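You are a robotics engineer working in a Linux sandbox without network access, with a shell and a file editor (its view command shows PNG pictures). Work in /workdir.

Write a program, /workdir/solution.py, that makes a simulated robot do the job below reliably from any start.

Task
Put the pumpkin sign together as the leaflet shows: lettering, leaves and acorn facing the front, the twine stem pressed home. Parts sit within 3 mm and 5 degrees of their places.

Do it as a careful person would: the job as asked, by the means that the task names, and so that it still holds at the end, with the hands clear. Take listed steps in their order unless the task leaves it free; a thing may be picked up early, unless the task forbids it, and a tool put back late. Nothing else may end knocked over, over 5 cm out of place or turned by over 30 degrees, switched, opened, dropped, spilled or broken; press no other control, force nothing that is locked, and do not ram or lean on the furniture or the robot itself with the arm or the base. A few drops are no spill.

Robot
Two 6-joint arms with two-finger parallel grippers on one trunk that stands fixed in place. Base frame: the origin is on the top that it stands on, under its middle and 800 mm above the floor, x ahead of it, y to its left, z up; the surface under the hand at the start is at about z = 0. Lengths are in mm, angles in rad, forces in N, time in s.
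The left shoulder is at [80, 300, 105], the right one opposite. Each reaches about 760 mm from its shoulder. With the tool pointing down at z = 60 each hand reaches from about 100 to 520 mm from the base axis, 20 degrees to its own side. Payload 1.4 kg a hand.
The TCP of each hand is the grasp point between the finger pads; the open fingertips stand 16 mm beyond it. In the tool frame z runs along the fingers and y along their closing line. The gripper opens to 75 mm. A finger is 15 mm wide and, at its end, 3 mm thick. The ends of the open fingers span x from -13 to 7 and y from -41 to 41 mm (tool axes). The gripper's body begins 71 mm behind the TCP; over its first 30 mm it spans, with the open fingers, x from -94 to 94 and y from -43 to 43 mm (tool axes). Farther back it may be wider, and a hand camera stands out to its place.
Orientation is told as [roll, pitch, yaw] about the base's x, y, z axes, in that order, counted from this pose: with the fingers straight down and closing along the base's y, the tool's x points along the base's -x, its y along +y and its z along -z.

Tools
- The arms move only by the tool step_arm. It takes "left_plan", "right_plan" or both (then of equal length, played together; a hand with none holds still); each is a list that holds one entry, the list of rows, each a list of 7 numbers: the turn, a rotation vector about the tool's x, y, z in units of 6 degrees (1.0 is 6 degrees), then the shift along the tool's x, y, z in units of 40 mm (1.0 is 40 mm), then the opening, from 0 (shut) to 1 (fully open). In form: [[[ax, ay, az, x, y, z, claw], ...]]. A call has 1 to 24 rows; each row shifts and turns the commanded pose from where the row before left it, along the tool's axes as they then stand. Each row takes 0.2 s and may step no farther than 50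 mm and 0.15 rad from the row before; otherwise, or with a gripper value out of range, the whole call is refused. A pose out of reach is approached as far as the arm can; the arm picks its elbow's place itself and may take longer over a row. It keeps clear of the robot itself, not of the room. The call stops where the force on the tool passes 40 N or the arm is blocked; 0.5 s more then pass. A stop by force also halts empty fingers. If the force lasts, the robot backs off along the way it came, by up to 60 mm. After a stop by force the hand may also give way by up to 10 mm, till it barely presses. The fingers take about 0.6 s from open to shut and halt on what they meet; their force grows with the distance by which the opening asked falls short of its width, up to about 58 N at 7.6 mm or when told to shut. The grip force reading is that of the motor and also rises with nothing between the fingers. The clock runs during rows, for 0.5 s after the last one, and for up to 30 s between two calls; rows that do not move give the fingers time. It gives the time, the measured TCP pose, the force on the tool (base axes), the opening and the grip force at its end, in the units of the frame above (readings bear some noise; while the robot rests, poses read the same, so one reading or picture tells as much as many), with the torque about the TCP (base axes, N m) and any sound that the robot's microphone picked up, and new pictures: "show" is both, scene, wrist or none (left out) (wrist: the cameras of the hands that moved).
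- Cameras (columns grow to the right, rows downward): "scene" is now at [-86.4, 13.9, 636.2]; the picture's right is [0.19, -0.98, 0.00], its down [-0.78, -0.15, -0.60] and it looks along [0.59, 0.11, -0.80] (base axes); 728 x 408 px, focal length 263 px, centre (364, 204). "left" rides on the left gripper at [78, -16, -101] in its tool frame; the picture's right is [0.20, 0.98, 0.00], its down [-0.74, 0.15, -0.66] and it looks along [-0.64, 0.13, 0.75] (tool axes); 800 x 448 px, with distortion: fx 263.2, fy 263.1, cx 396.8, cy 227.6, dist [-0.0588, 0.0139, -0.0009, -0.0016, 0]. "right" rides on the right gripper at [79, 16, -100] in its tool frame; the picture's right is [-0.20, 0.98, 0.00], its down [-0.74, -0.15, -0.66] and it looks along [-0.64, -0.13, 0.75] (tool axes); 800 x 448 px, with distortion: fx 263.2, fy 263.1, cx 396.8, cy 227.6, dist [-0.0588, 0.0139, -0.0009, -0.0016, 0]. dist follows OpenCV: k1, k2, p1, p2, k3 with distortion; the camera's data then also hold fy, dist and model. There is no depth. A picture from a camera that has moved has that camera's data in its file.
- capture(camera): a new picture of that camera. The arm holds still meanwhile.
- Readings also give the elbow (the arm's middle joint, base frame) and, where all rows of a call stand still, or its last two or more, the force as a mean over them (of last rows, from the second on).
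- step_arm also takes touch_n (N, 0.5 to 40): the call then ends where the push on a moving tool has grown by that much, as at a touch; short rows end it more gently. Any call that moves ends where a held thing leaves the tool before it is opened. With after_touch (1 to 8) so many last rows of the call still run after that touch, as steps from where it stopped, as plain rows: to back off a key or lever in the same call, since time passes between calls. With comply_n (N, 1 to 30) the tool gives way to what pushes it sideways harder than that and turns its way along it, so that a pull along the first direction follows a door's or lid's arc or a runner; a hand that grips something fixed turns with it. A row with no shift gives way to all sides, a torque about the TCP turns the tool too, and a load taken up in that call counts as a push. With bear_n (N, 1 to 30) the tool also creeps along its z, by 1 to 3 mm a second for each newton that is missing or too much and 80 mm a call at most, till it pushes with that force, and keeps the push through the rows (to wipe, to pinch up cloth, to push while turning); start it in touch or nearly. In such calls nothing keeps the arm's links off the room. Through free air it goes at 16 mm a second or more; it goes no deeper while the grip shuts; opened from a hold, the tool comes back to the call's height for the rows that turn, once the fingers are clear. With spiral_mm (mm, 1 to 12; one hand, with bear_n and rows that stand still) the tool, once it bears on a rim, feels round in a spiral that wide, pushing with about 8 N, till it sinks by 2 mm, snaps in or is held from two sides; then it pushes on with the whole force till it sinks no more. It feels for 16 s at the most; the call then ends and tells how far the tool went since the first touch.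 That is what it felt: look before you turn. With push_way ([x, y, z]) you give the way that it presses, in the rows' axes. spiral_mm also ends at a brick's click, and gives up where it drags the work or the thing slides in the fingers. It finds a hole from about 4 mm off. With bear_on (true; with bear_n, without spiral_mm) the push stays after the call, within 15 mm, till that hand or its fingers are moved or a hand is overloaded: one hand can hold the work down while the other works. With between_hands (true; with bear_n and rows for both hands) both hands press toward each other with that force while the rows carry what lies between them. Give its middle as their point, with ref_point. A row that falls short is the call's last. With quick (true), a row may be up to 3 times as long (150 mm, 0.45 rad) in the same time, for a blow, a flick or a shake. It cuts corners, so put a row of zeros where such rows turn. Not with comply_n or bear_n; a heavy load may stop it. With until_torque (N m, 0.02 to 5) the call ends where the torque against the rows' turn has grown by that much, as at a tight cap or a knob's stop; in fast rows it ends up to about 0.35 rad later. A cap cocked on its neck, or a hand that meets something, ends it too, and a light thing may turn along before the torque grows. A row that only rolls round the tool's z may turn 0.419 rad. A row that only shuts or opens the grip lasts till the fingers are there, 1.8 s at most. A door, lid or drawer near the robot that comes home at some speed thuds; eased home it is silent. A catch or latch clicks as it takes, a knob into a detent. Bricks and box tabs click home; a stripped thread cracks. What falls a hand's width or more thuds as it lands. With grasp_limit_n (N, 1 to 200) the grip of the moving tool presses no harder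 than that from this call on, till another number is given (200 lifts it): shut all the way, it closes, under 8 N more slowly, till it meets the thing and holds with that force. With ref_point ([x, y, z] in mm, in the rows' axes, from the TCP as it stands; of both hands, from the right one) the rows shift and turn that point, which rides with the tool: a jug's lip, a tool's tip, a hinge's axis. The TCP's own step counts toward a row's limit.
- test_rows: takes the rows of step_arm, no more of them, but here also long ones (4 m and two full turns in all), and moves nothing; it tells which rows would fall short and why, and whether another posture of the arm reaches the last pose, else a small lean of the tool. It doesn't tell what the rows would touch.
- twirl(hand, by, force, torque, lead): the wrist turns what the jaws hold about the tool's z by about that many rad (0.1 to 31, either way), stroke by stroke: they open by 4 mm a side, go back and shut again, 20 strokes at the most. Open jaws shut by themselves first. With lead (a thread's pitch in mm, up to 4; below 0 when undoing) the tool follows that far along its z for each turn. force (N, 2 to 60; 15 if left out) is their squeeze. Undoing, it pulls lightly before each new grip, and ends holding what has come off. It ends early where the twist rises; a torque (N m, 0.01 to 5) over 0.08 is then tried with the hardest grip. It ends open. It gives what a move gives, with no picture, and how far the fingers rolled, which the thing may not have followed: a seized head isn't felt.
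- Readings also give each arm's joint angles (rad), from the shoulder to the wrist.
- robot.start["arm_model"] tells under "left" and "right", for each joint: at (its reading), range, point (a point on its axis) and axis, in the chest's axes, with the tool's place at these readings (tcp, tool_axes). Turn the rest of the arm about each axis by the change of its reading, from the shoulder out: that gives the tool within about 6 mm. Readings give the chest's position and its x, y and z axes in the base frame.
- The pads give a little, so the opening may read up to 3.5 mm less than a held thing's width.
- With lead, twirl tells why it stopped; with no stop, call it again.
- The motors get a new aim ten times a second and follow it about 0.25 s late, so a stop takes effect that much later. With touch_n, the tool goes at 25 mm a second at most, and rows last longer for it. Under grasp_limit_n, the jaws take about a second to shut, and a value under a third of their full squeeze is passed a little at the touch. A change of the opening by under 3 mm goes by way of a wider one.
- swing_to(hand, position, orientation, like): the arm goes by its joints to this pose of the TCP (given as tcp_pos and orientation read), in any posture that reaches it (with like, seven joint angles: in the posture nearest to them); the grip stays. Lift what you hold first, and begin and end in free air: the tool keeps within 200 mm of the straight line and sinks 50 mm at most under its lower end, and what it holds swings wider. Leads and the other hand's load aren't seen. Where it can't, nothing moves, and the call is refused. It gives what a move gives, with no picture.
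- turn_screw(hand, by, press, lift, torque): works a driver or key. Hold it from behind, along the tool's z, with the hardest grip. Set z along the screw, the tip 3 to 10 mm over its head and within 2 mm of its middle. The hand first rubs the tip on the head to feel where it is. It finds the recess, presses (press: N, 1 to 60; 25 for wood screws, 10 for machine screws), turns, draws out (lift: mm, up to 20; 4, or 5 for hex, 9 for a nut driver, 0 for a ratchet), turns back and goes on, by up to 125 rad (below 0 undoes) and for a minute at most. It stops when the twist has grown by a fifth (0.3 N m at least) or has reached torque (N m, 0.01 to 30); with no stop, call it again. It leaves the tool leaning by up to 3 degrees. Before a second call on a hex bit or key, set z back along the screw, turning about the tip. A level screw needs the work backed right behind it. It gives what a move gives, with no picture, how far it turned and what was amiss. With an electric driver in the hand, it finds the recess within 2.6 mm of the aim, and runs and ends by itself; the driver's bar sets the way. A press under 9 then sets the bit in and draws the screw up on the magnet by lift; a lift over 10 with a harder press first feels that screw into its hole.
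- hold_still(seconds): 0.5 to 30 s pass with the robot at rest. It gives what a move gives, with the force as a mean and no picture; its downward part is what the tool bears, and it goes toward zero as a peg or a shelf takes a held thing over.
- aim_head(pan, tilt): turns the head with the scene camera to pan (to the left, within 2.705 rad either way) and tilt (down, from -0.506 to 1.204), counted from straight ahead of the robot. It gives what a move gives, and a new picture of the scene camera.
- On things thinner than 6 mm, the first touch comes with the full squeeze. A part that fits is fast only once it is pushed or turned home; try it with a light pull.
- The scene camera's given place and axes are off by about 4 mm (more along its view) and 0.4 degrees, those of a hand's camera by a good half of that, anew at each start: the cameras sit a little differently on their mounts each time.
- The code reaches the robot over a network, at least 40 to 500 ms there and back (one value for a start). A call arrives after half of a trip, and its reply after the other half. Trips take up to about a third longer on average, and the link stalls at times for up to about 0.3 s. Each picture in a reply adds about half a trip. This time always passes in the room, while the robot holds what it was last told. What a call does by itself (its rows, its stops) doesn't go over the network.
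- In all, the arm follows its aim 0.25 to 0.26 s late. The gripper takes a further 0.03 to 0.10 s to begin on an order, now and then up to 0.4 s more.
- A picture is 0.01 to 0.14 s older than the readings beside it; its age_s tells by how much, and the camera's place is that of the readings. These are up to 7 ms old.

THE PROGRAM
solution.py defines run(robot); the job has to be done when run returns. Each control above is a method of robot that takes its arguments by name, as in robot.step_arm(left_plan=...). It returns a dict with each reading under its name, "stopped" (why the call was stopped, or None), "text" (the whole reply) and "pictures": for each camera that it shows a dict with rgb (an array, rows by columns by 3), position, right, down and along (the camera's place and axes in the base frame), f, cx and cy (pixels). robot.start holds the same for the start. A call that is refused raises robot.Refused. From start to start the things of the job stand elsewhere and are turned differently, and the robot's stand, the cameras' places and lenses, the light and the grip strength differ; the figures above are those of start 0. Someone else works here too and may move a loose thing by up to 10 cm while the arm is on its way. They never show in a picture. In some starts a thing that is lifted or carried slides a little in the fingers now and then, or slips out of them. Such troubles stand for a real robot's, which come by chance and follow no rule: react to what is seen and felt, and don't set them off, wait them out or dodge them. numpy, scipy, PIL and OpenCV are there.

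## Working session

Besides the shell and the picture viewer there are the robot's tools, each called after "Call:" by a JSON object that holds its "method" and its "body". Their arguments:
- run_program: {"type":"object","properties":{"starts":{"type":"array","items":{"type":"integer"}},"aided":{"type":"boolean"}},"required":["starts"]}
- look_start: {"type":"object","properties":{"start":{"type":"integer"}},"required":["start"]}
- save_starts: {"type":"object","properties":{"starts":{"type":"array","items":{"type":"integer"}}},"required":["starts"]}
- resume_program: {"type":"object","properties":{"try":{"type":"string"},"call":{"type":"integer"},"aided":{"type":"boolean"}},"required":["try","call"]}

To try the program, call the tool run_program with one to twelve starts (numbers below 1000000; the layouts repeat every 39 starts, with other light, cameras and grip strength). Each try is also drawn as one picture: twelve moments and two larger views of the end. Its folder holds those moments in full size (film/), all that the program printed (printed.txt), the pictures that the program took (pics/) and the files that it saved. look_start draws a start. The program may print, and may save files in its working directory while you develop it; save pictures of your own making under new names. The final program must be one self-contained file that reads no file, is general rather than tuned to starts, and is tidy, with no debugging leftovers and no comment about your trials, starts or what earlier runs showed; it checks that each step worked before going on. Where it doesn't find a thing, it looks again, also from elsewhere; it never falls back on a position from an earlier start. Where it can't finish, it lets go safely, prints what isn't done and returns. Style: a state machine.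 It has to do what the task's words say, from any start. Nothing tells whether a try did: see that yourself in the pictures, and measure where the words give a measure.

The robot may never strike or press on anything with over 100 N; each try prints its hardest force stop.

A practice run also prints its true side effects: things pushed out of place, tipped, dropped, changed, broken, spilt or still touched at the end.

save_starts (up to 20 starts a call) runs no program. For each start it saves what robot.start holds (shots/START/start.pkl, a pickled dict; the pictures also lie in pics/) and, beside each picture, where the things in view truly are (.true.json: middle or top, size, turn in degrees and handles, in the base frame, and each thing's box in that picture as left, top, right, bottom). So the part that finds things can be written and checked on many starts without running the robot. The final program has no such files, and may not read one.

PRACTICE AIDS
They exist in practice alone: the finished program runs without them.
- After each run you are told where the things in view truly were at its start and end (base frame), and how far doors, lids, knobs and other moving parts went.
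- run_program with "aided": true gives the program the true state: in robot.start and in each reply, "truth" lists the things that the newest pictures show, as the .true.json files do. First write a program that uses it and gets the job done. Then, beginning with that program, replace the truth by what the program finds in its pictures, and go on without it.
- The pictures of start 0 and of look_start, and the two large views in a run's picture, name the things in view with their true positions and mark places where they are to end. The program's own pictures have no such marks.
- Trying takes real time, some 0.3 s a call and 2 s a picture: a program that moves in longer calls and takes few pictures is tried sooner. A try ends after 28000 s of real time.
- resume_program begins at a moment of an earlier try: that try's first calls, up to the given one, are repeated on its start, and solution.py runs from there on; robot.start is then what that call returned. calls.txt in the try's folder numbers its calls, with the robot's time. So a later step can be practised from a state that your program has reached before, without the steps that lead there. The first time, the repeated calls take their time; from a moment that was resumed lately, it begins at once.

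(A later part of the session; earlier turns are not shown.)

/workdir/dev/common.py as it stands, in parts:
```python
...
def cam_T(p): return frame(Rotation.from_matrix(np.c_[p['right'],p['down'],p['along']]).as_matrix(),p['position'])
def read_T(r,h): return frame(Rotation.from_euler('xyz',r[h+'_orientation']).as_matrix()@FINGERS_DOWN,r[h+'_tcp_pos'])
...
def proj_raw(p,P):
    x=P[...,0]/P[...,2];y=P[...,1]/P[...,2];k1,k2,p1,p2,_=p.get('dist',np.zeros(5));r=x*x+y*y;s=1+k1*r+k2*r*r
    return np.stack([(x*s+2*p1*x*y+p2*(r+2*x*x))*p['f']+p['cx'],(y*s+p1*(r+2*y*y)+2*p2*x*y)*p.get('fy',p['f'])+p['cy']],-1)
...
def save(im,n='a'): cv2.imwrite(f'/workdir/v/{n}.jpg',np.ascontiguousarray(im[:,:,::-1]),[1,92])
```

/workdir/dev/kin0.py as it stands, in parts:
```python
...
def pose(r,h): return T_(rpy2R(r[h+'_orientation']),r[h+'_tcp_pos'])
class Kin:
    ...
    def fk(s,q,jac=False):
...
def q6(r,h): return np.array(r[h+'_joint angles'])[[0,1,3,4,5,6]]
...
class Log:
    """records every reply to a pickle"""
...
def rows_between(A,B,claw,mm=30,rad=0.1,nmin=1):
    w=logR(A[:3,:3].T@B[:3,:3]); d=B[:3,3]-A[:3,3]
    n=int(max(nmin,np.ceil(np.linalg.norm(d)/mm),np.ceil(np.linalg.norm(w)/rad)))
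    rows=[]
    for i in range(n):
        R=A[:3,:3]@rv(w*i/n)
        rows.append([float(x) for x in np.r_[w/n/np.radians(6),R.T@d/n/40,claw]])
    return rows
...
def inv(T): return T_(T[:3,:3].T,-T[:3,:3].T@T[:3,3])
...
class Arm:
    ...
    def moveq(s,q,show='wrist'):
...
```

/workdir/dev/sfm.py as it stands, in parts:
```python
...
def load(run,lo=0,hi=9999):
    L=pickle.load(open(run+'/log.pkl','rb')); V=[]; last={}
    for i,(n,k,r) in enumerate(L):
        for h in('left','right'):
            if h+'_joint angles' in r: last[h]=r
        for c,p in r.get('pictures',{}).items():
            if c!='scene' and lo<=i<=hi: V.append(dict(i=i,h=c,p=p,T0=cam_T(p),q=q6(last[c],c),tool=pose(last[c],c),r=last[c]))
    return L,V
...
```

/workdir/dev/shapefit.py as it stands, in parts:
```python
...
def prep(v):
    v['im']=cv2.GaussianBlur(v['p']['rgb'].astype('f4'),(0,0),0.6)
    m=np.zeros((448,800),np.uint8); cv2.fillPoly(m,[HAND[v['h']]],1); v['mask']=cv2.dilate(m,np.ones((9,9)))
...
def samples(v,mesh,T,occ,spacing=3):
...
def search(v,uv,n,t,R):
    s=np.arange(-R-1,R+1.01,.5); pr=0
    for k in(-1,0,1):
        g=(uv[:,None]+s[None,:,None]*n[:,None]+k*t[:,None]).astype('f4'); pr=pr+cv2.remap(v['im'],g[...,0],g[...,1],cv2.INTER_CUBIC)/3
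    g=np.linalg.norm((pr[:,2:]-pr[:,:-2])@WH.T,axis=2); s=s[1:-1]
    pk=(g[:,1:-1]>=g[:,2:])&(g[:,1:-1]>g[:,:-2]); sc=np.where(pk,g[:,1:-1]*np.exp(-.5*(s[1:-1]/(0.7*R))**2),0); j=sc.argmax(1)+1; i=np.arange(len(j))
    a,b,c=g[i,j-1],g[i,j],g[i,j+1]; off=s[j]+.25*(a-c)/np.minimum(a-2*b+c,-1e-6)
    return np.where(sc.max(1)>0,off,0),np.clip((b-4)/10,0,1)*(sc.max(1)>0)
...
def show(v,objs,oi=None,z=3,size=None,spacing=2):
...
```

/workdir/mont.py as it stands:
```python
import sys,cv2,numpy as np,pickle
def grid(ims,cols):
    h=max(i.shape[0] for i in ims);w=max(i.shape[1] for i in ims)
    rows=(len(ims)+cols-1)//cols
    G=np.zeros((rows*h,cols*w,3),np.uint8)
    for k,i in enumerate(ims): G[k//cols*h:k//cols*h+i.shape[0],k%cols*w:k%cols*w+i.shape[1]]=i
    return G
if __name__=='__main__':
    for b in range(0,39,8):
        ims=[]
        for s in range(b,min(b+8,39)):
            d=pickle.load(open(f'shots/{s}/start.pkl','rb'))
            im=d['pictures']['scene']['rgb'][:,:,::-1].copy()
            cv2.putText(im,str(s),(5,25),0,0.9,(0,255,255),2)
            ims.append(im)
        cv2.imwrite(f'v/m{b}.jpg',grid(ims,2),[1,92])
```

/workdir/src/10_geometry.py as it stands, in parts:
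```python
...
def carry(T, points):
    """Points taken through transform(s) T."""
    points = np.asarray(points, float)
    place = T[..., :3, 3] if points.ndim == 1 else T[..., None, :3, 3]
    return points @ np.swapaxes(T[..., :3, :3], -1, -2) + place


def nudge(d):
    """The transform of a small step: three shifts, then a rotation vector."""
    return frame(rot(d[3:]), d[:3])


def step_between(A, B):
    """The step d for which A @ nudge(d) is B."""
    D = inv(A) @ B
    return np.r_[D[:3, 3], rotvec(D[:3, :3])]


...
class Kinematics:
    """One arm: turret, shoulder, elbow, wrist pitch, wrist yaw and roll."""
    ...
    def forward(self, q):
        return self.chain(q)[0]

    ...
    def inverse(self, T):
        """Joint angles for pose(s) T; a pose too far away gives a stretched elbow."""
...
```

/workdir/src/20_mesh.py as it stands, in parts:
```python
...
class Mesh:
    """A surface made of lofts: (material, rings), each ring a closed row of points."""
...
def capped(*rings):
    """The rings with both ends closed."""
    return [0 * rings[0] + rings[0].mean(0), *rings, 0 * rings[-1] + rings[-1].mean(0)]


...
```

View /workdir/v/a.jpg

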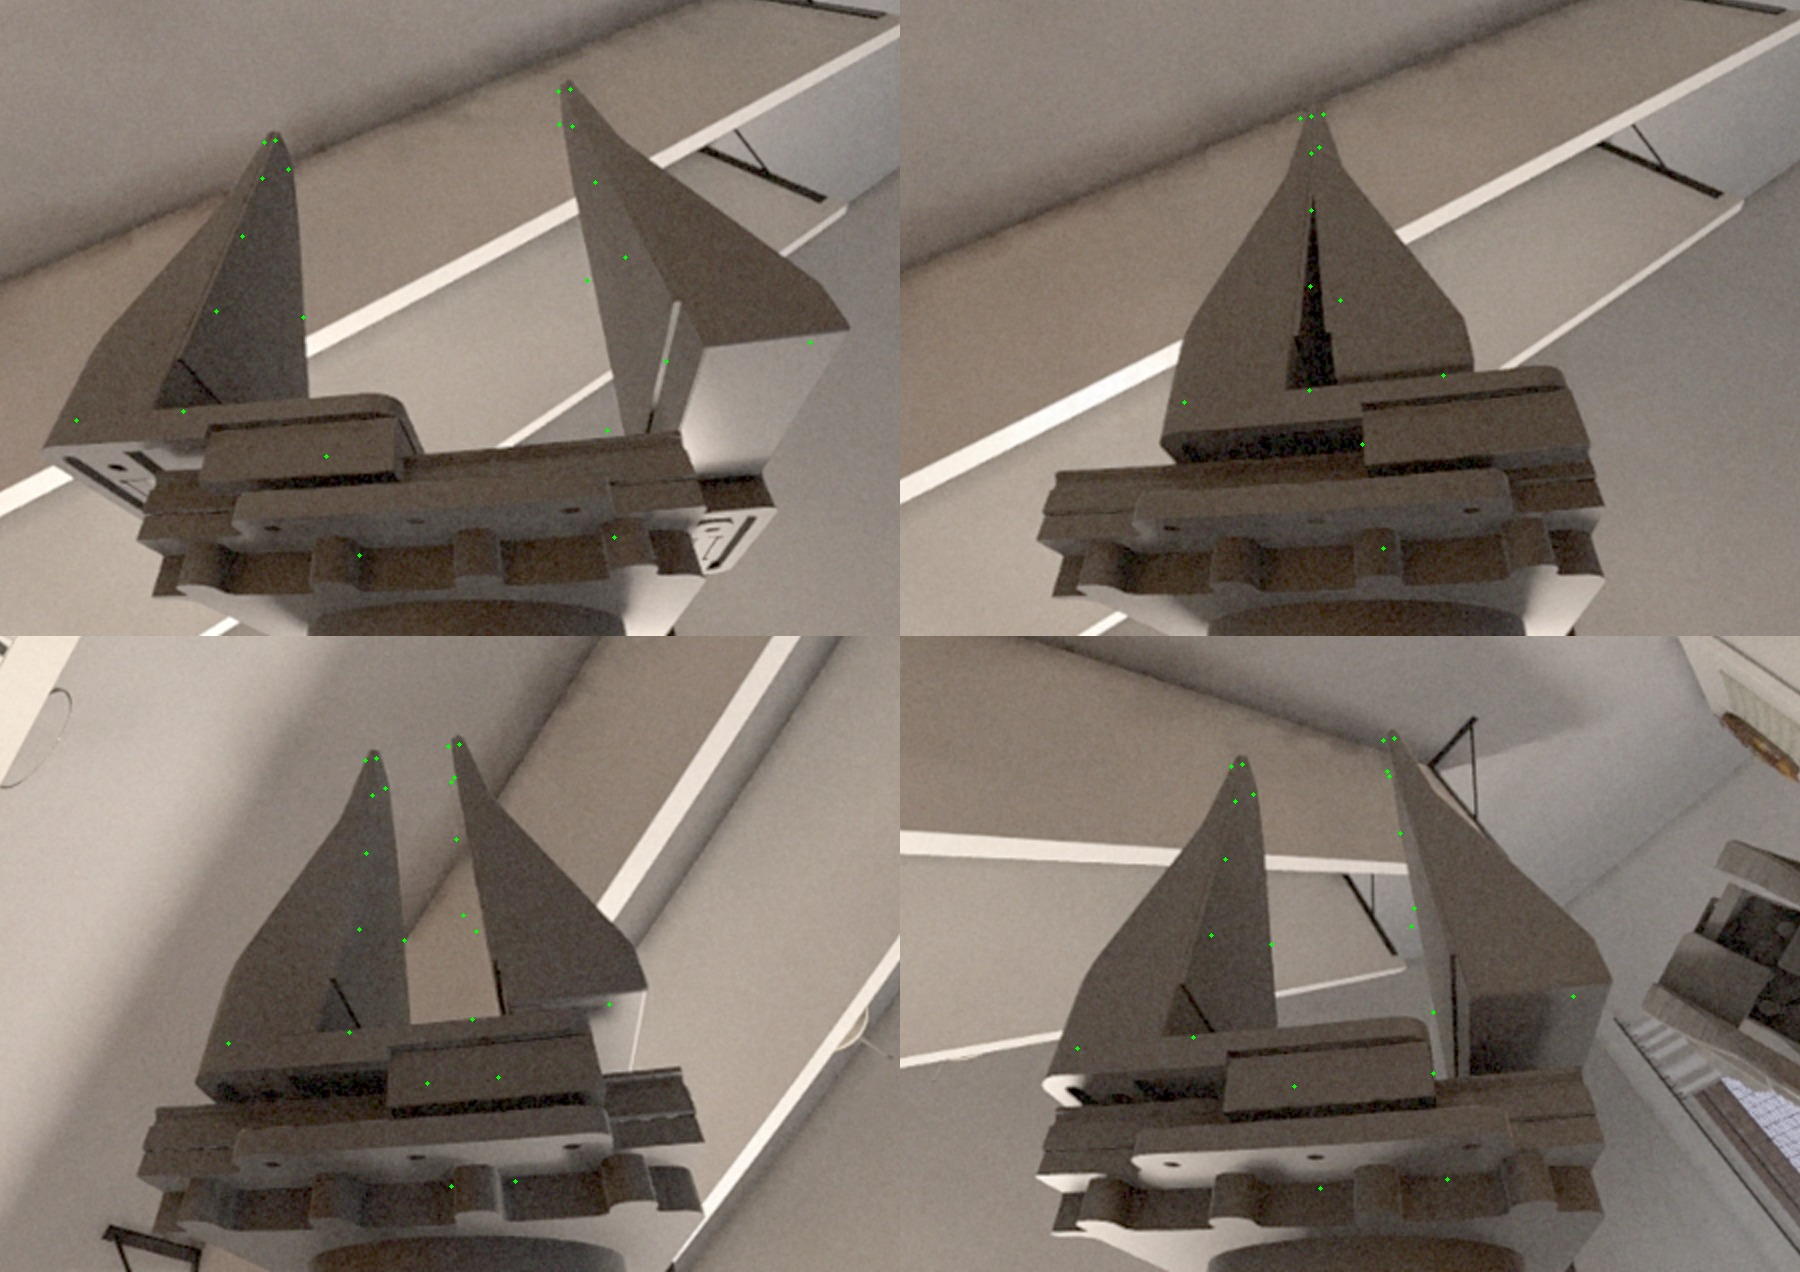

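```bash
cd /workdir; python3 - <<'E'
import pickle,cv2,numpy as np
from mont import grid
for n,S in enumerate(([8,9,10,15,18,19,20,21,22],[25,26,27,32,33,34,35,36,38])):
    ims=[]
    for s in S:
        d=pickle.load(open(f'shots/{s}/start.pkl','rb'))
        im=d['pictures']['scene']['rgb'][20:340,60:668,::-1].copy()
        cv2.putText(im,str(s),(5,25),0,0.9,(0,255,255),2); ims.append(im)
    cv2.imwrite(f'v/{"ab"[n]}.jpg',grid(ims,3),[1,90])
E
```

```text
(no output)
```

View /workdir/v/a.jpg

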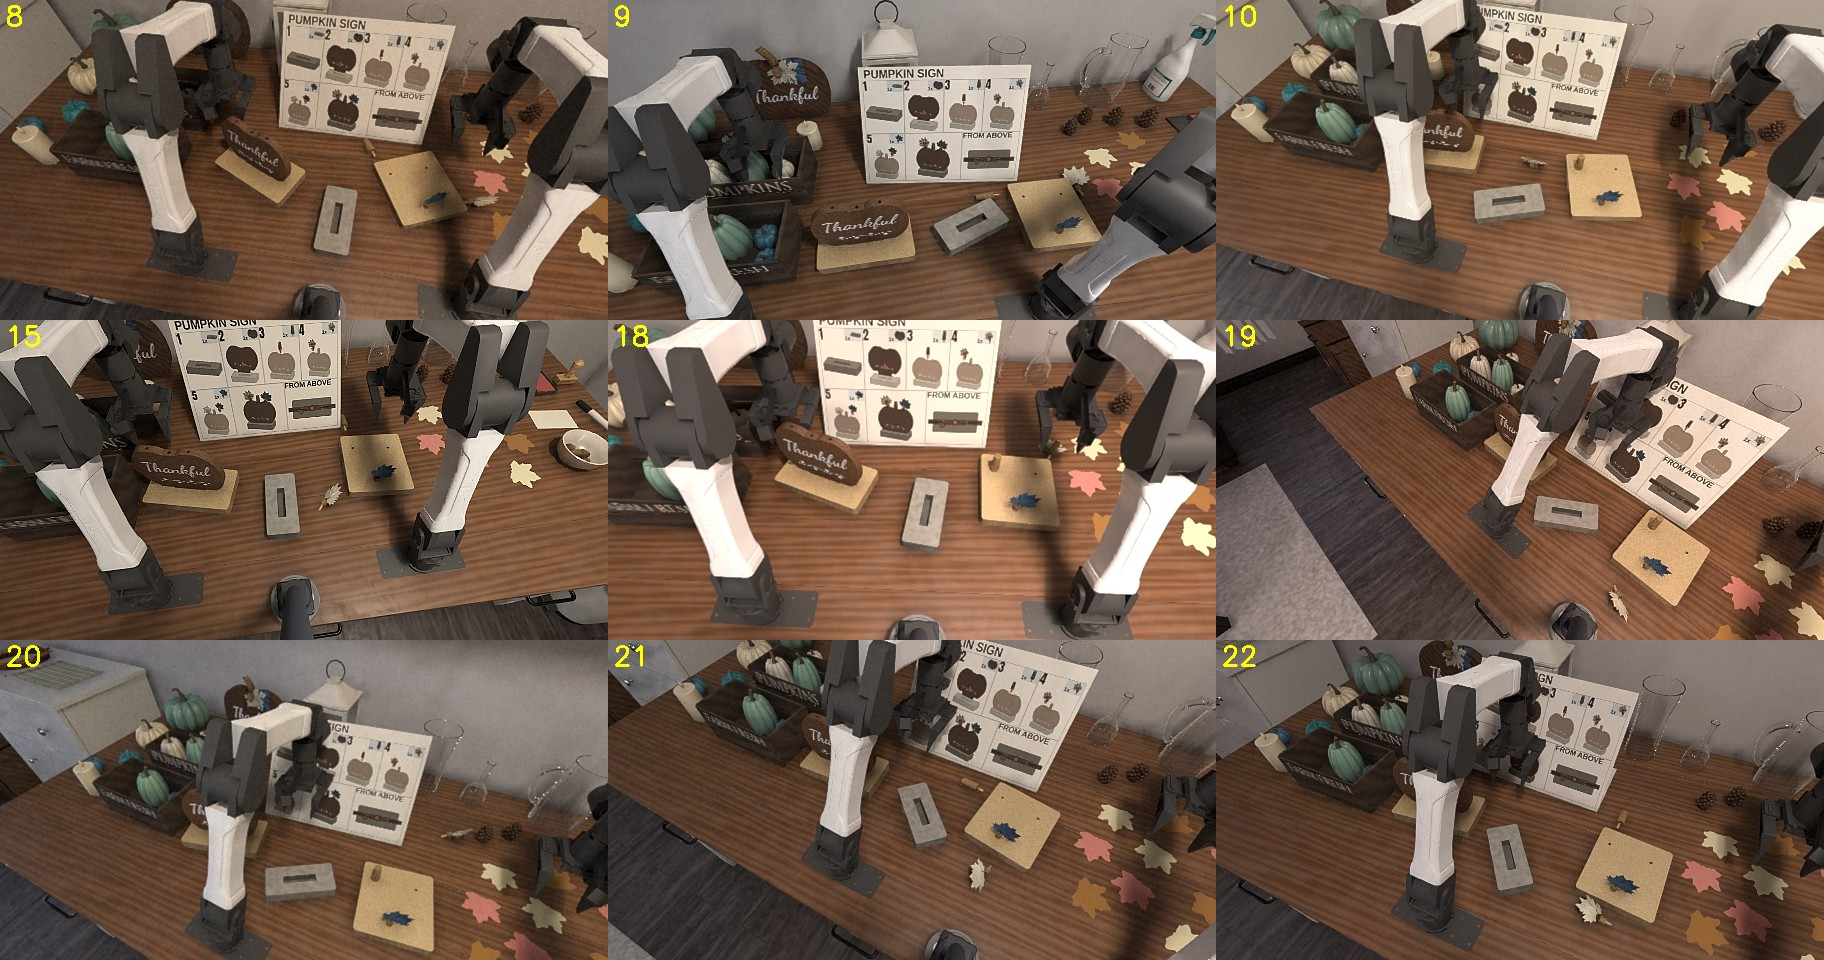

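View /workdir/v/b.jpg

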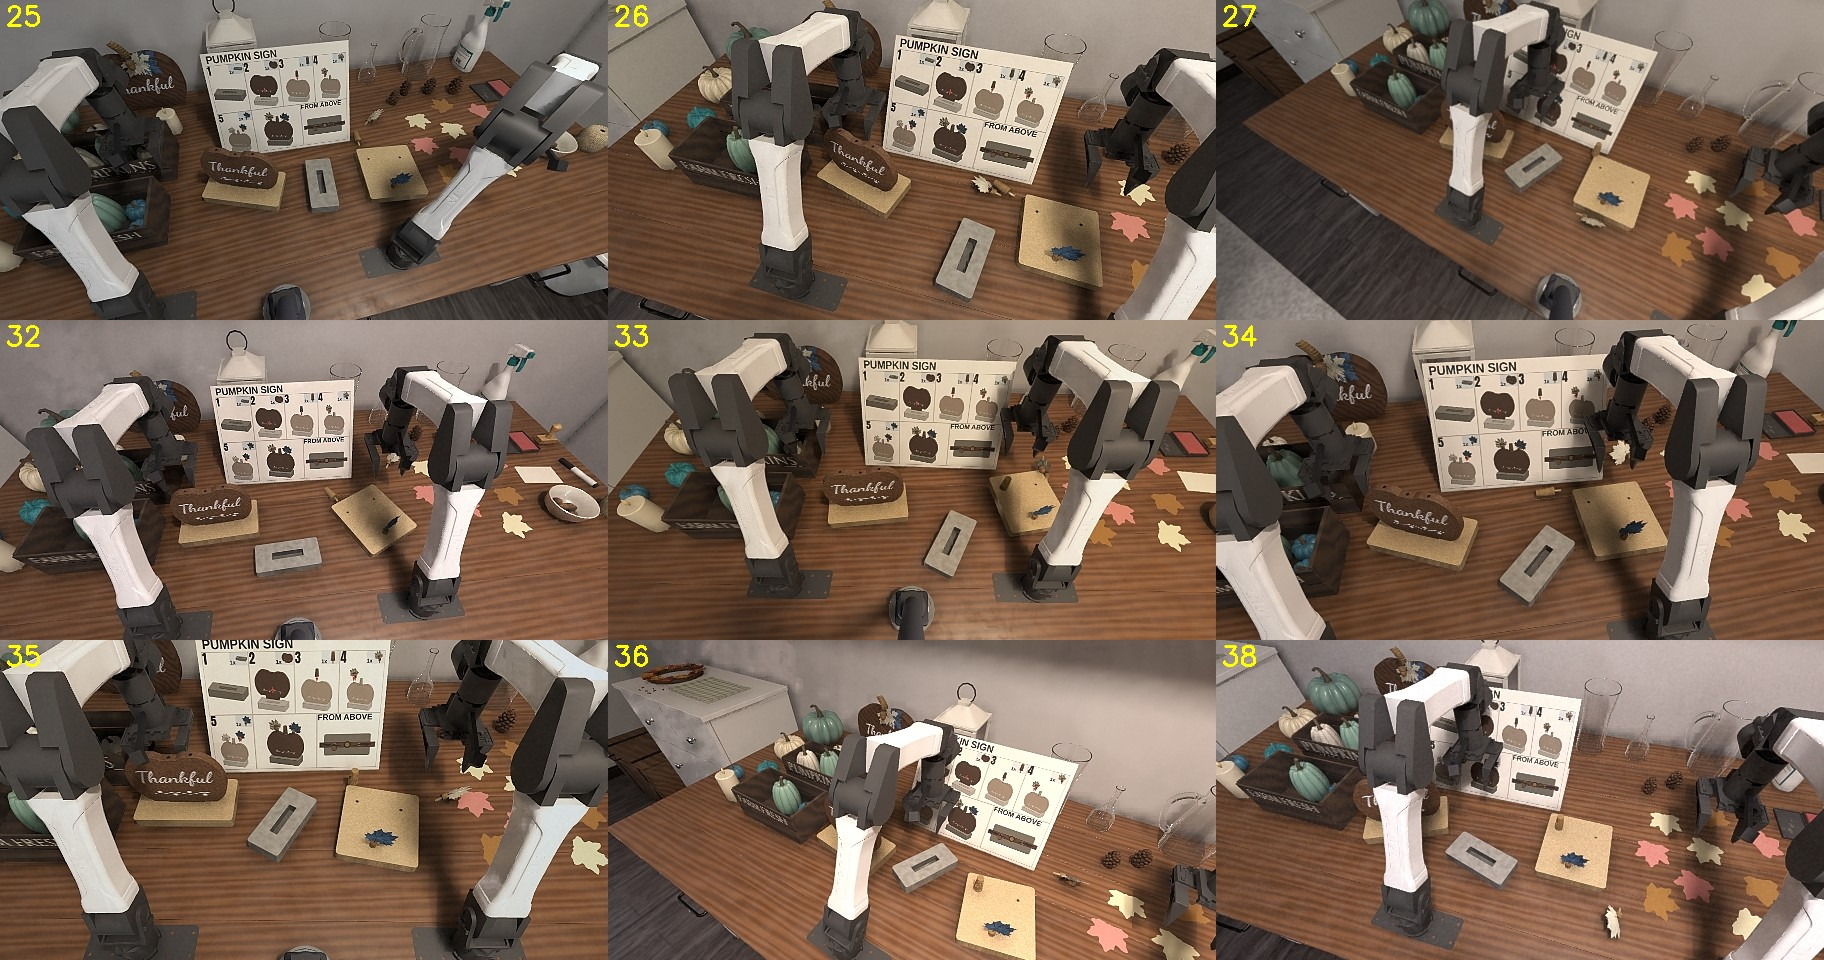

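```bash
cd /workdir; cat > dev/g3.py <<'E'
exec(open('/workdir/dev/shapefit.py').read())
L=pickle.load(open('runs/008_start0/log.pkl','rb'))
s=L[0][2]; M=inv(read_T(s,'right'))@cam_T(s['pictures']['right'])
# z, xfront, xback, yin, yout
P0=np.array([[16,7,-1,0,2.2],[12,7,-6,0,3.2],[0,7,-16,0,5.5],[-10,7,-26,0,8],[-30,7,-51,1,15.5],[-48,7,-97,1.8,21.5],[-58,7,-97,2,22]],float)
def finger(P,side,w):
    rings=[np.array([[f,i,z],[f,o,z],[b,min(o,i+12) ,z],[b,i,z]]) for z,f,b,i,o in P]
    rings=[(r+[0,w/2,0])*[1,side,1] for r in rings]
    if side<0: rings=[r[::-1] for r in rings]
    return Mesh((0,capped(*rings[::-1])))
def mk(p,w,M):
    v=dict(p=p,h='right',Tw=M.copy(),w=w); prep(v); v['mask'][:]=0; v['mask'][295:]=1; return v
def solve(V,P,sigP,cam_sig,Rs):
    P=P.copy(); P0_=P.copy(); free=np.argwhere(sigP>0); e=np.zeros(6); M0=[v['Tw'].copy() for v in V]
    for R in Rs:
        Js=[];rs=[];ws=[]
        for v,m0 in zip(V,M0):
            v['Tw']=m0@nudge(e); occ=[(finger(P,sd,v['w']),np.eye(4)) for sd in(1,-1)]
            for (m,T),sd in zip(occ,(1,-1)):
                S=samples(v,m,T,occ,2)
                if S is None: continue
                Pt,F,bary,uv,n,t,O=S; off,w=search(v,uv,n,t,R); w=w*O*(Pt[:,2]>-50)
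                d=lambda Q,C=v['Tw']:((proj_raw(v['p'],carry(inv(C),Q))-uv)*n).sum(1)
                J=[]
                for a,b in free:
                    Q=P.copy();Q[a,b]+=.01; J.append(d(np.einsum('nk,nkj->nj',bary,finger(Q,sd,v['w']).corners[F]))/.01)
                for k in range(6): J.append(d(Pt,v['Tw']@nudge(np.eye(6)[k]*1e-4))/1e-4)
                Js.append(np.array(J).T);rs.append(off);ws.append(w/(1+(off/(R*.3))**2))
        J=np.vstack(Js);r=np.concatenate(rs);w=np.concatenate(ws)
        pw=1/np.r_[sigP[sigP>0],cam_sig]**2
        dd=np.linalg.solve((J.T*w)@J+np.diag(pw),(J.T*w)@r-pw*np.r_[(P-P0_)[sigP>0],e]); P[sigP>0]+=dd[:-6]; e+=dd[-6:]
    for v,m0 in zip(V,M0): v['Tw']=m0@nudge(e)
    return P,e,np.median(np.abs(r[w>.1])),(w>.3).sum()
if __name__=='__main__':
    V=[mk(L[i][2]['pictures']['right'],L[i-2][2]['right_width'],M) for i in(10,14,19,23,27,31,35,40)]
    sig=np.zeros_like(P0); sig[0]=[0,0,2,0,1]; sig[1:4,2]=2; sig[1:6,4]=2; sig[4,2]=3; sig[5,0]=3; sig[1:6,1]=.5;sig[4:6,3]=.5; sig[3,0]=3
    _,e,m,n=solve(V,P0,0*sig,[4,4,4,.004,.004,.004],[8,6,4,3]); print(e,m,n)
    P,e,m,n=solve(V,P0,sig,[4,4,4,.004,.004,.004],[4,3,3,2,2,1.5]); print(P,e,m,n, step_between(M,V[0]['Tw']), V[0]['Tw'][:3,3]-M[:3,3])
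    np.save('dev/finger.npy',P)
    save(grid([show(v,[(finger(P,sd,v['w']),np.eye(4)) for sd in(1,-1)],None,3,None,2)[::-1,::-1][400:950,650:1800] for v in(V[0],V[4],V[6])],1))
    for h in('right','left'):
        E=[]
        for k in range(0,39):
            s=pickle.load(open(f'shots/{k}/start.pkl','rb')); M=inv(read_T(s,h))@cam_T(s['pictures'][h])
            v=mk(s['pictures'][h],s[h+'_width'],M); _,e,m,n=solve([v],P,0*sig,[4,4,4,.002,.002,.002],[12,9,6,4,3,2,1.5]); E.append(np.r_[v['Tw'][:3,3]-M[:3,3],M[:3,3],m,n,s['pictures'][h]['f']])
        E=np.array(E); print(h,np.median(E,0),E.mean(0),E.std(0),sep='\n')
E
python3 dev/g3.py
```

```text
[-0.381  4.579  0.144  0.021 -0.002 -0.011] 0.8570357592849953 1203
[[ 16.      7.     -3.046   0.      2.494]
 [ 12.      7.277  -7.963   0.      3.114]
 [  0.      7.286 -18.684   0.      5.04 ]
 [ -9.962   7.026 -25.017   0.      6.554]
 [-30.      7.362 -44.324   1.336  13.828]
 [-48.669   7.102 -97.      1.713  21.478]
 [-58.      7.    -97.      2.     22.   ]] [ 0.212  1.295 -0.531  0.002 -0.     0.002] 0.3279015270843637 1092 [-0.154  5.882 -0.359  0.023 -0.003 -0.008] [-4.083 -0.996 -4.134]
right
[   0.097   -0.667   -0.222   78.093   16.455 -100.587    0.244  168.     263.2  ]
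[   0.031   -0.336    0.109   78.219   16.337 -100.578    0.254  170.487  263.2  ]
[ 2.126  1.489  2.3    0.58   0.583  0.205  0.044 17.319  0.   ]
left
[  -0.792    0.053    1.119   78.551  -16.397 -101.465    0.28   155.     263.2  ]
[  -0.345    0.347    1.136   78.366  -16.236 -101.433    0.276  145.487  263.2  ]
[ 1.864  1.545  2.521  0.691  0.542  0.211  0.066 33.969  0.   ]
```

View /workdir/v/a.jpg

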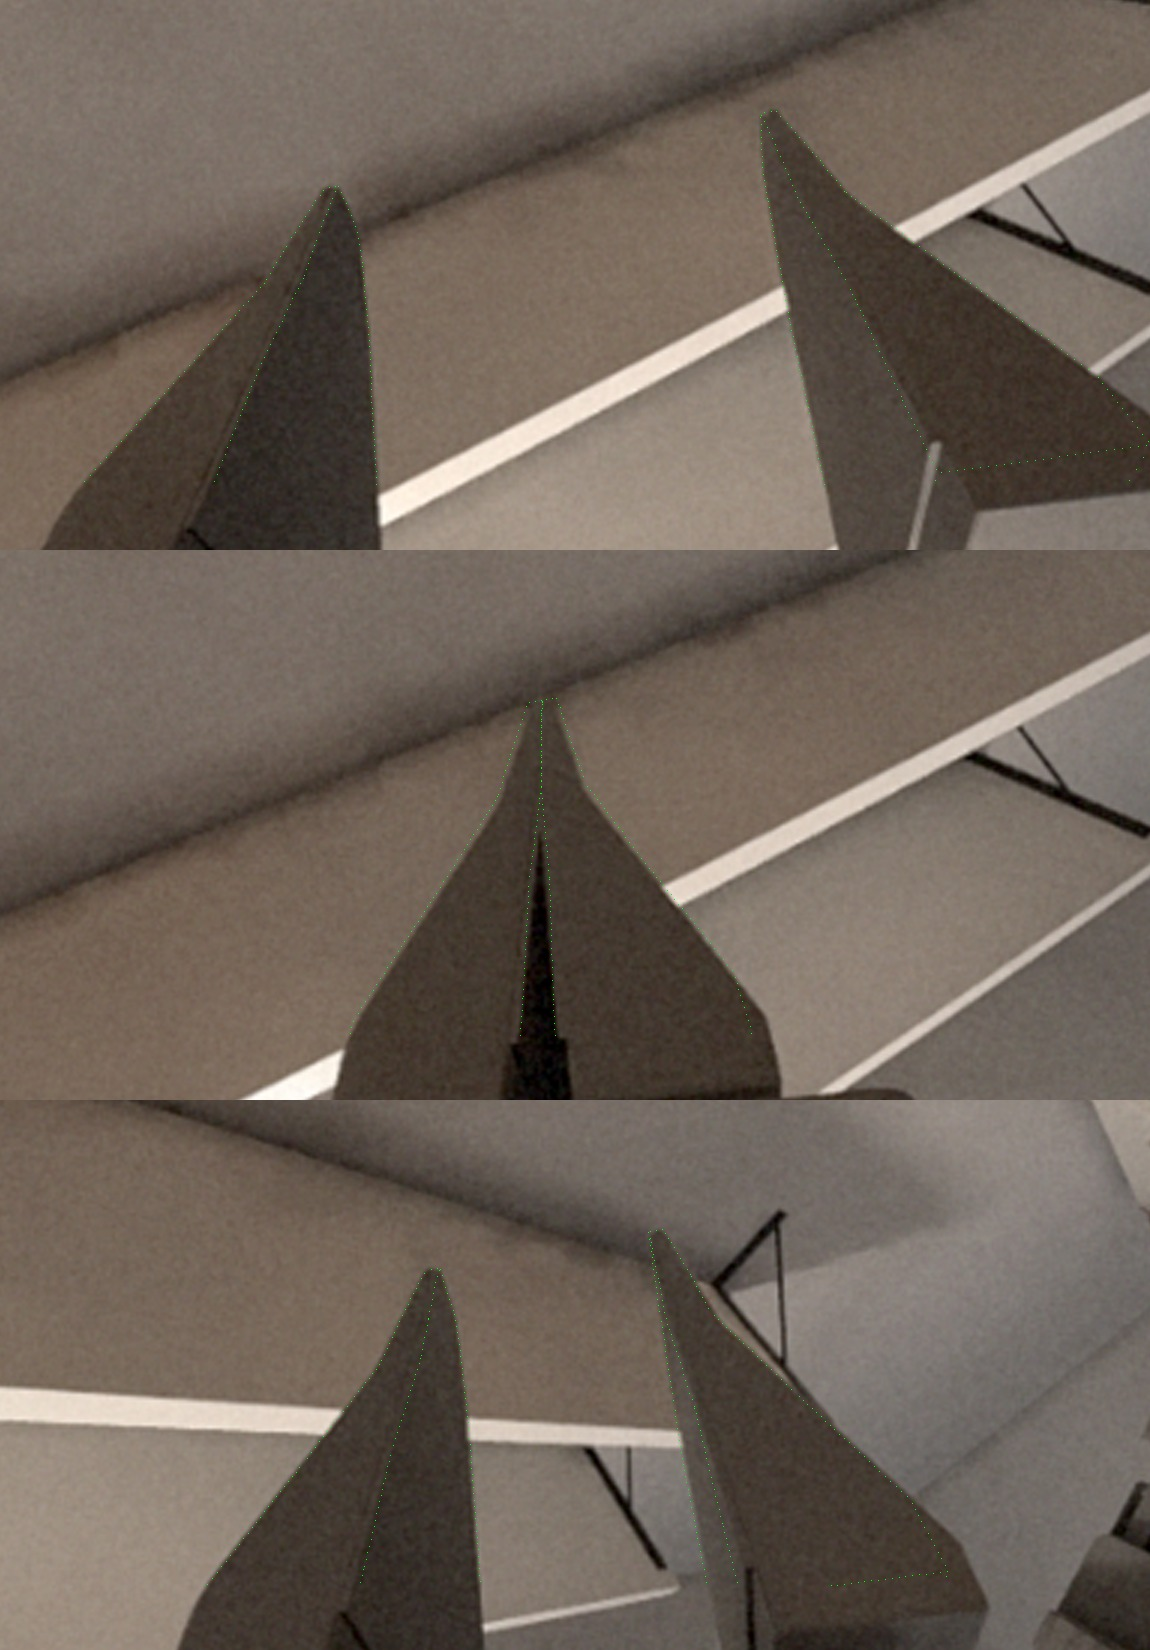

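```bash
cd /workdir; cat > dev/g4.py <<'E'
__name__='x'; exec(open('/workdir/dev/g3.py').read())
P=np.array([[16,7,-3,0,2.5],[12,7.2,-8,0,3.1],[0,7.2,-18,0,5],[-10,7.2,-26,0,6.6],[-30,7.2,-46,1.2,13.8],[-53,7.2,-97,2,23],[-62,7.2,-97,2.3,24]],float)
G=[[mk(L[i][2]['pictures']['right'],L[i-2][2]['right_width'],M) for i in(10,19,23,27,31,35,40)]]
for k in range(1,39,2):
  for h in('right','left'):
    s=pickle.load(open(f'shots/{k}/start.pkl','rb')); G.append([mk(s['pictures'][h],s[h+'_width'],inv(read_T(s,h))@cam_T(s['pictures'][h]))])
M0=[g[0]['Tw'].copy() for g in G]; cs=np.array([2.2,2.2,2.2,.003,.003,.003])
for g in G: solve(g,P,0*P,cs,[12,9,6,4,3])
sig=np.zeros_like(P); sig[0]=[.3,0,2,0,1]; sig[1:4,2]=2; sig[1:7,4]=2; sig[4,2]=3; sig[5,0]=3; sig[1:6,1]=.4;sig[4:6,3]=.5; sig[3,0]=3; sig[6,0]=3; sig[6,1]=.5; sig[6,3]=.5
P_=P.copy(); free=np.argwhere(sig>0)
for R in(3,3,2,2,2,1.5,1.5):
    H=np.diag(1/sig[sig>0]**2); B=-H@(P-P_)[sig>0]; keep=[]; rr=[]
    for g,m0 in zip(G,M0):
        Js=[];rs=[];ws=[]
        for v in g:
            occ=[(finger(P,sd,v['w']),np.eye(4)) for sd in(1,-1)]
            for (m,T),sd in zip(occ,(1,-1)):
                Pt,F,bary,uv,n,t,O=samples(v,m,T,occ,3); off,w=search(v,uv,n,t,R); w=w*O*(Pt[:,2]>-58)
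                d=lambda Q,C=v['Tw']:((proj_raw(v['p'],carry(inv(C),Q))-uv)*n).sum(1)
                J=[]
                for a,b in free:
                    Q=P.copy();Q[a,b]+=.01; J.append(d(np.einsum('nk,nkj->nj',bary,finger(Q,sd,v['w']).corners[F]))/.01)
                for k in range(6): J.append(d(Pt,v['Tw']@nudge(np.eye(6)[k]*1e-4))/1e-4)
                Js.append(np.array(J).T);rs.append(off);ws.append(w/(1+(off/(R*.3))**2))
        J=np.vstack(Js);r=np.concatenate(rs);w=np.concatenate(ws)*.5; rr.append(r[w>.1]); h=(J.T*w)@J; b=(J.T*w)@r
        b[-6:]-=step_between(m0,g[0]['Tw'])/cs**2; Ci=np.linalg.inv(h[-6:,-6:]+np.diag(1/cs**2))
        H+=h[:-6,:-6]-h[:-6,-6:]@Ci@h[-6:,:-6]; B+=b[:-6]-h[:-6,-6:]@Ci@b[-6:]; keep.append((g,Ci,b[-6:],h[-6:,:-6]))
    d=np.linalg.solve(H,B); P[sig>0]+=d
    for g,Ci,b,h in keep:
        for v in g: v['Tw']=v['Tw']@nudge(Ci@(b-h@d))
    print(np.median(np.abs(np.concatenate(rr))))
print(P); E=np.array([np.r_[g[0]['Tw'][:3,3],step_between(m0,g[0]['Tw'])] for g,m0 in zip(G,M0)]); print(E[0],E[1::2].mean(0),E[2::2].mean(0),E[1:].std(0),sep='\n')
E
python3 dev/g4.py
```

```text
0.3751430607802795
0.17672753011245249
0.15054663200554763
0.1433026169378097
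0.13978431457830087
0.13818936363177117
0.13652739577257322
[[ 15.392   7.     -3.54    0.      2.366]
 [ 12.      7.313  -7.12    0.      3.025]
 [  0.      7.41  -17.563   0.      5.088]
 [-11.637   7.313 -25.329   0.      7.194]
 [-30.      7.66  -45.11    2.063  14.427]
 [-53.967   7.364 -97.      1.976  24.729]
 [-61.935   7.233 -97.      2.3    24.998]]
[  77.734   14.934 -103.071   -0.297    3.185   -1.218    0.      -0.001   -0.005]
[  78.712   16.228 -100.287   -0.106   -0.54    -0.092    0.       0.       0.001]
[ 78.37  -16.084 -99.852   0.148  -1.009   1.151   0.      0.      0.   ]
[ 1.942 16.208  1.986  1.454  1.285  2.573  0.001  0.001  0.001]
```

```bash
cd /workdir
cat > dev/ex5.py <<'E'
def run(robot):
    robot=Log(robot); s=robot.start; out=[]
    a=Arm(robot,'right',[])
    q=a.q.copy(); q[2]-=0.4; a.moveq(q,None)
    q0=np.array([0.3,-0.1,1.5,1.1,2.2,0.4]); a.moveq(q0,None)
    def go(seq,tag):
        rows=[]
        for d in seq:
            T=a.K.fk(q0+d); rows+=rows_between(a.cmd,T,1,45,.14); a.cmd=T
        r=robot.step_arm(right_plan=[rows]); out.append((tag,seq[-1]+0*q0,pose(r,'right'),q6(r,'right')-q0,r['right_wrist_force'],r['right_wrist_torque']))
    for d in np.r_[np.arange(0,.03,.002),np.arange(.03,-.03,-.002),np.arange(-.03,.02,.002)]: go([d],'ramp')
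    for k in range(3):
        for d in (.03,0,-.03,0): go([d],'step')
    for amp in(.02,-.02,.012,-.012,.03,-.03):
        go([amp*1.5],'pre'); go([amp*(-.8)**i for i in range(12)]+[0.],'dither')
    for amp in(.02,-.02):
        go([amp*1.5],'pre'); go([amp*(-1)**i*(1-i/20) for i in range(21)],'dither2')
    pickle.dump((out,q0,s['arm_model'],s['chest position']),open('fr.pkl','wb'))
E
cat dev/kin0.py dev/ex5.py > solution.py
```

```text
(no output)
```

Call:
{"method": "run_program", "body": {"starts": [0,5]}}

```text
start 0: the program ran to its end; ended at 114 s after 100 calls; force stops 0; side effects: none; picture: runs/009_start0/film.png
truly, at the start (base frame, mm): slotted sign foot middle [329.0, -88.0, 16.0], turned 90.0 degrees; pumpkin-shaped sign board middle [287.0, 144.0, 87.0], turned -72.0 degrees; acorn spray middle [206.0, -184.0, 13.0], turned 64.0 degrees; leaf spray middle [236.0, -309.0, 51.0], turned -108.0 degrees; twine stem middle [358.0, -292.0, 39.0], turned -18.0 degrees; mini pumpkin middle [280.0, 395.0, 36.0], turned -5.0 degrees; sign trimmings board middle [293.0, -328.0, 13.0], turned -108.0 degrees; mini pumpkin middle [217.0, 380.0, 36.0], turned 118.0 degrees; mini pumpkin middle [427.0, 380.0, 36.0], turned -47.0 degrees; tall foam gourd middle [270.0, 467.0, 75.0], turned -76.0 degrees; sign rest middle [287.0, 145.0, 14.0], turned -72.0 degrees; wooden crate middle [250.0, 460.0, 55.0], turned 0.0 degrees; mini pumpkin middle [490.0, 395.0, 36.0], turned 141.0 degrees; wooden crate middle [460.0, 460.0, 55.0], turned 0.0 degrees; fabric maple leaf middle [352.0, -502.0, 0.0], its own corners [[369.0, -542.0, 0.0], [373.0, -464.0, 0.0], [329.0, -458.0, 0.0], [324.0, -543.0, 0.0]], 100% lying open; sign leaflet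 middle [538.0, -82.0, 133.0], turned -90.0 degrees
truly, at the end (base frame, mm): slotted sign foot middle [329.0, -88.0, 16.0], turned 90.0 degrees; pumpkin-shaped sign board middle [287.0, 144.0, 87.0], turned -72.0 degrees; acorn spray middle [206.0, -184.0, 13.0], turned 64.0 degrees; leaf spray middle [236.0, -309.0, 51.0], turned -108.0 degrees; twine stem middle [358.0, -292.0, 39.0], turned -18.0 degrees; mini pumpkin middle [280.0, 395.0, 36.0], turned -5.0 degrees; mini pumpkin middle [217.0, 380.0, 36.0], turned 118.0 degrees; mini pumpkin middle [427.0, 380.0, 36.0], turned -47.0 degrees; tall foam gourd middle [270.0, 467.0, 75.0], turned -76.0 degrees; sign rest middle [287.0, 145.0, 14.0], turned -72.0 degrees; wooden crate middle [250.0, 460.0, 55.0], turned 0.0 degrees; mini pumpkin middle [490.0, 395.0, 36.0], turned 141.0 degrees; wooden crate middle [460.0, 460.0, 55.0], turned 0.0 degrees; tall foam gourd middle [480.0, 467.0, 75.0], turned 134.0 degrees; sign trimmings board middle [293.0, -328.0, 13.0], turned -108.0 degrees; tall foam gourd middle [440.0, 542.0, 76.0], turned 39.0 degrees

start 5: the program ran to its end; ended at 102 s after 100 calls; force stops 0; side effects: none; picture: runs/009_start5/film.png
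truly, at the start (base frame, mm): slotted sign foot middle [349.0, -81.0, 16.0], turned 171.0 degrees; pumpkin-shaped sign board middle [326.0, 174.0, 87.0], turned -105.0 degrees; acorn spray middle [307.0, -171.0, 11.0], turned 173.0 degrees; leaf spray middle [278.0, -308.0, 51.0], turned -101.0 degrees; twine stem middle [429.0, -199.0, 11.0], turned 169.0 degrees; sign trimmings board middle [337.0, -320.0, 13.0], turned -101.0 degrees; mini pumpkin middle [330.0, 395.0, 36.0], turned -5.0 degrees; sign rest middle [326.0, 174.0, 14.0], turned -105.0 degrees; mini pumpkin middle [267.0, 380.0, 36.0], turned 118.0 degrees; mini pumpkin middle [540.0, 395.0, 36.0], turned 141.0 degrees; tall foam gourd middle [320.0, 467.0, 75.0], turned -76.0 degrees; wooden crate middle [300.0, 460.0, 55.0], turned 0.0 degrees; wooden crate middle [510.0, 460.0, 55.0], turned 0.0 degrees; tall foam gourd middle [530.0, 467.0, 75.0], turned 134.0 degrees; fabric maple leaf middle [402.0, -502.0, 0.0], its own corners [[419.0, -542.0, 0.0], [423.0, -464.0, 0.0], [379.0, -458.0, 0.0], [374.0, -543.0, 0.0]], 100% lying open; tall foam gourd middle [490.0, 542.0, 76.0], turned 39.0 degrees
truly, at the end (base frame, mm): slotted sign foot middle [349.0, -81.0, 16.0], turned 171.0 degrees; pumpkin-shaped sign board middle [326.0, 174.0, 87.0], turned -105.0 degrees; acorn spray middle [307.0, -171.0, 11.0], turned 173.0 degrees; leaf spray middle [278.0, -308.0, 51.0], turned -101.0 degrees; twine stem middle [429.0, -199.0, 11.0], turned 169.0 degrees; mini pumpkin middle [330.0, 395.0, 36.0], turned -5.0 degrees; sign rest middle [326.0, 174.0, 14.0], turned -105.0 degrees; mini pumpkin middle [267.0, 380.0, 36.0], turned 118.0 degrees; mini pumpkin middle [540.0, 395.0, 36.0],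 turned 141.0 degrees; tall foam gourd middle [320.0, 467.0, 75.0], turned -76.0 degrees; wooden crate middle [300.0, 460.0, 55.0], turned 0.0 degrees; wooden crate middle [510.0, 460.0, 55.0], turned 0.0 degrees; tall foam gourd middle [530.0, 467.0, 75.0], turned 134.0 degrees; sign trimmings board middle [337.0, -320.0, 13.0], turned -101.0 degrees; tall foam gourd middle [490.0, 542.0, 76.0], turned 39.0 degrees; short battery candle middle [660.0, 330.0, 50.0], turned 0.0 degrees
```

```bash
cd /workdir; cat > dev/f1.py <<'E'
exec(open('/workdir/dev/common.py').read())
import matplotlib; 
E
python3 -c "import matplotlib" 2>&1; cat > dev/f1.py <<'E'
exec(open('/workdir/dev/common.py').read())
im=np.full((700,1500,3),255,'u1')
for n,run in enumerate(('009_start0','009_start5')):
    out,q0,am,ch=pickle.load(open(f'runs/{run}/fr.pkl','rb')); K=Kinematics(am['right'],np.array(ch))
    print(K.forward(q0)[:3,3])
    D=np.array([o[1][0] for o in out]); Q=np.array([K.inverse(o[2])-q0 for o in out]); tag=np.array([o[0] for o in out])
    for j in range(6):
        P=np.c_[D*3000+125+250*j,175+350*n-Q[:,j]*3000][tag=='ramp']
        cv2.line(im,(250*j+25,275+350*n),(250*j+225,75+350*n),(200,200,200)); cv2.polylines(im,[P.astype('i4')],False,(255,0,0))
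    for o,q in zip(out,Q):
        if o[0] not in('ramp','pre'): print(o[0],o[1][0],((q-o[1])*1000).round(1),o[4],o[5])
save(im)
E
python3 dev/f1.py
```

```text
Traceback (most recent call last):
  File "<string>", line 1, in <module>
    import matplotlib
ModuleNotFoundError: No module named 'matplotlib'
[ 280.593 -382.948  452.441]
step 0.03 [   -3.1    -8.5    -9.8    -0.2 -1584.9    -1.9] [-0.7, -3.3, -1.4] [0.01, -0.02, 0.09]
step 0.0 [    6.6    15.5    -0.3    14.5 -1563.7    10.6] [-1.4, -0.9, -3.3] [-0.01, 0.01, -0.07]
step -0.03 [   10.2    15.1    -4.9    19.8 -1558.3    12.1] [-0.2, -0.7, -3.5] [0.0, -0.02, -0.02]
step 0.0 [   -6.4   -13.2   -11.     -9.2 -1581.2   -11.2] [0.3, -1.4, 2.8] [0.01, 0.06, 0.02]
step 0.03 [   -4.8    -5.6   -10.6    -6.5 -1582.7    -6.6] [0.1, -1.5, 1.6] [0.02, 0.02, 0.08]
step 0.0 [    5.5    18.      7.      7.  -1563.9     4.7] [-1.2, 0.1, -4.1] [0.03, -0.06, -0.07]
step -0.03 [    2.4     8.4     8.6     8.6 -1564.9     5.9] [2.7, 1.6, 1.8] [0.02, 0.06, -0.04]
step 0.0 [  -10.    -13.6    -0.7   -17.9 -1584.5   -13.7] [0.5, -0.6, 2.4] [0.05, -0.04, 0.08]
step 0.03 [   -0.1    -6.4    -5.9    -9.7 -1576.2    -6.3] [-0.9, -2.7, -2.2] [0.07, -0.03, 0.11]
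step 0.0 [    4.8    16.5     9.9     8.7 -1566.2     6.4] [-0.1, 0.6, -1.7] [-0.05, 0.05, -0.09]
step -0.03 [    4.2    10.1     4.3     6.2 -1566.6     6.4] [0.1, 1.1, -2.5] [-0.02, 0.02, -0.07]
step 0.0 [   -1.     -7.2   -16.5     0.3 -1580.      1.1] [1.1, 0.3, 3.6] [0.08, 0.02, 0.0]
dither 0.0 [    1.8     6.1    -5.7     5.3 -1572.3     0.5] [1.9, 1.1, 2.1] [-0.01, 0.03, 0.01]
dither 0.0 [    1.2     0.9    -5.1     3.8 -1570.8     1. ] [1.1, 1.2, 1.2] [0.0, 0.04, 0.0]
dither 0.0 [    3.      5.1    -0.6     4.1 -1572.7     3. ] [-0.8, -0.9, -0.7] [0.03, -0.06, 0.03]
dither 0.0 [    1.3    -2.4     1.1    -0.8 -1572.8     1.6] [0.4, -0.5, 0.1] [-0.02, 0.04, 0.03]
dither 0.0 [    4.9     4.7    -5.3     3.  -1568.3     6.3] [0.3, 0.3, -0.7] [0.0, -0.05, 0.03]
dither 0.0 [    2.3     3.9    -2.4     4.8 -1572.6    -0.4] [0.0, -0.2, -1.7] [0.02, -0.01, 0.04]
dither2 0.0 [    1.9     0.1    -1.1     1.2 -1574.1    -0.2] [-1.2, 0.3, -0.6] [0.0, -0.03, -0.02]
dither2 0.0 [    4.8     0.2     3.7    -1.8 -1569.      2.4] [-1.6, -0.5, -1.2] [0.02, -0.03, 0.02]
[ 280.826 -383.024  452.061]
step 0.03 [   -3.6    -7.7    -6.3    -5.3 -1577.8    -3. ] [1.5, -0.3, 2.3] [0.06, 0.04, 0.09]
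step 0.0 [    8.9    20.6     6.8    14.7 -1561.      7.4] [-2.6, 0.1, -5.2] [-0.05, 0.02, 0.01]
step -0.03 [   10.8     9.3     8.     14.  -1560.4    15.4] [0.3, 1.0, -2.9] [-0.02, 0.01, -0.06]
step 0.0 [   -2.7    -8.6   -14.4    -6.5 -1579.     -8.4] [-1.6, -1.8, -0.7] [0.04, -0.01, 0.04]
step 0.03 [   -4.     -5.8   -11.7    -8.3 -1580.1    -5.9] [-1.4, -1.7, -2.2] [0.05, -0.05, 0.06]
step 0.0 [    6.8    15.7     7.9    12.  -1562.3    13. ] [1.8, 1.4, -1.5] [-0.03, 0.02, -0.08]
step -0.03 [   10.2    -0.1    22.7     1.3 -1558.3     6.4] [-0.7, 0.8, -2.2] [0.0, 0.06, -0.05]
step 0.0 [    0.1   -10.6    -6.6    -6.5 -1572.7    -2.3] [1.6, -0.6, 4.2] [0.08, 0.04, 0.05]
step 0.03 [   -5.1   -13.6    -1.3   -11.3 -1583.1    -9.6] [1.3, -0.8, 1.6] [0.07, 0.02, 0.09]
step 0.0 [    4.4    16.5     9.2    11.6 -1565.9     6.2] [1.2, 0.9, -2.9] [0.02, 0.02, 0.0]
step -0.03 [    0.3    12.3     4.8    12.1 -1570.5     6.6] [-0.1, 1.2, -2.8] [-0.05, 0.02, -0.12]
step 0.0 [   -4.4   -14.1     1.2   -20.3 -1578.9    -6.1] [0.5, -1.7, 4.0] [0.08, 0.03, 0.14]
dither 0.0 [    1.8     0.8     4.      4.9 -1570.9     0.6] [-1.2, 0.9, -0.7] [-0.02, 0.01, -0.01]
dither 0.0 [    2.8     0.4    -3.3     3.9 -1572.4     0.2] [-1.3, -1.8, -1.7] [-0.02, -0.03, 0.06]
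dither 0.0 [    3.5     4.1     4.8     2.7 -1570.6     6.1] [-0.1, 0.2, -2.0] [0.0, -0.01, 0.01]
dither 0.0 [    2.2    -0.3    -3.4     3.7 -1571.7     3.1] [0.7, -0.2, 1.7] [-0.06, 0.05, 0.0]
dither 0.0 [    4.1     5.1    -2.1     4.3 -1568.1     6.7] [-0.2, -1.3, -2.3] [-0.01, -0.07, 0.07]
dither 0.0 [    5.1    -0.9     1.7     1.2 -1568.1     1.3] [0.9, 0.2, 0.5] [-0.02, 0.04, 0.04]
dither2 0.0 [    2.      1.9     1.5     2.4 -1572.5     1.3] [1.1, 1.2, 0.7] [-0.04, 0.04, 0.04]
dither2 0.0 [    3.6     2.6    -0.7     3.1 -1571.8     4.4] [-1.6, -0.6, -1.2] [0.01, 0.01, -0.01]
```

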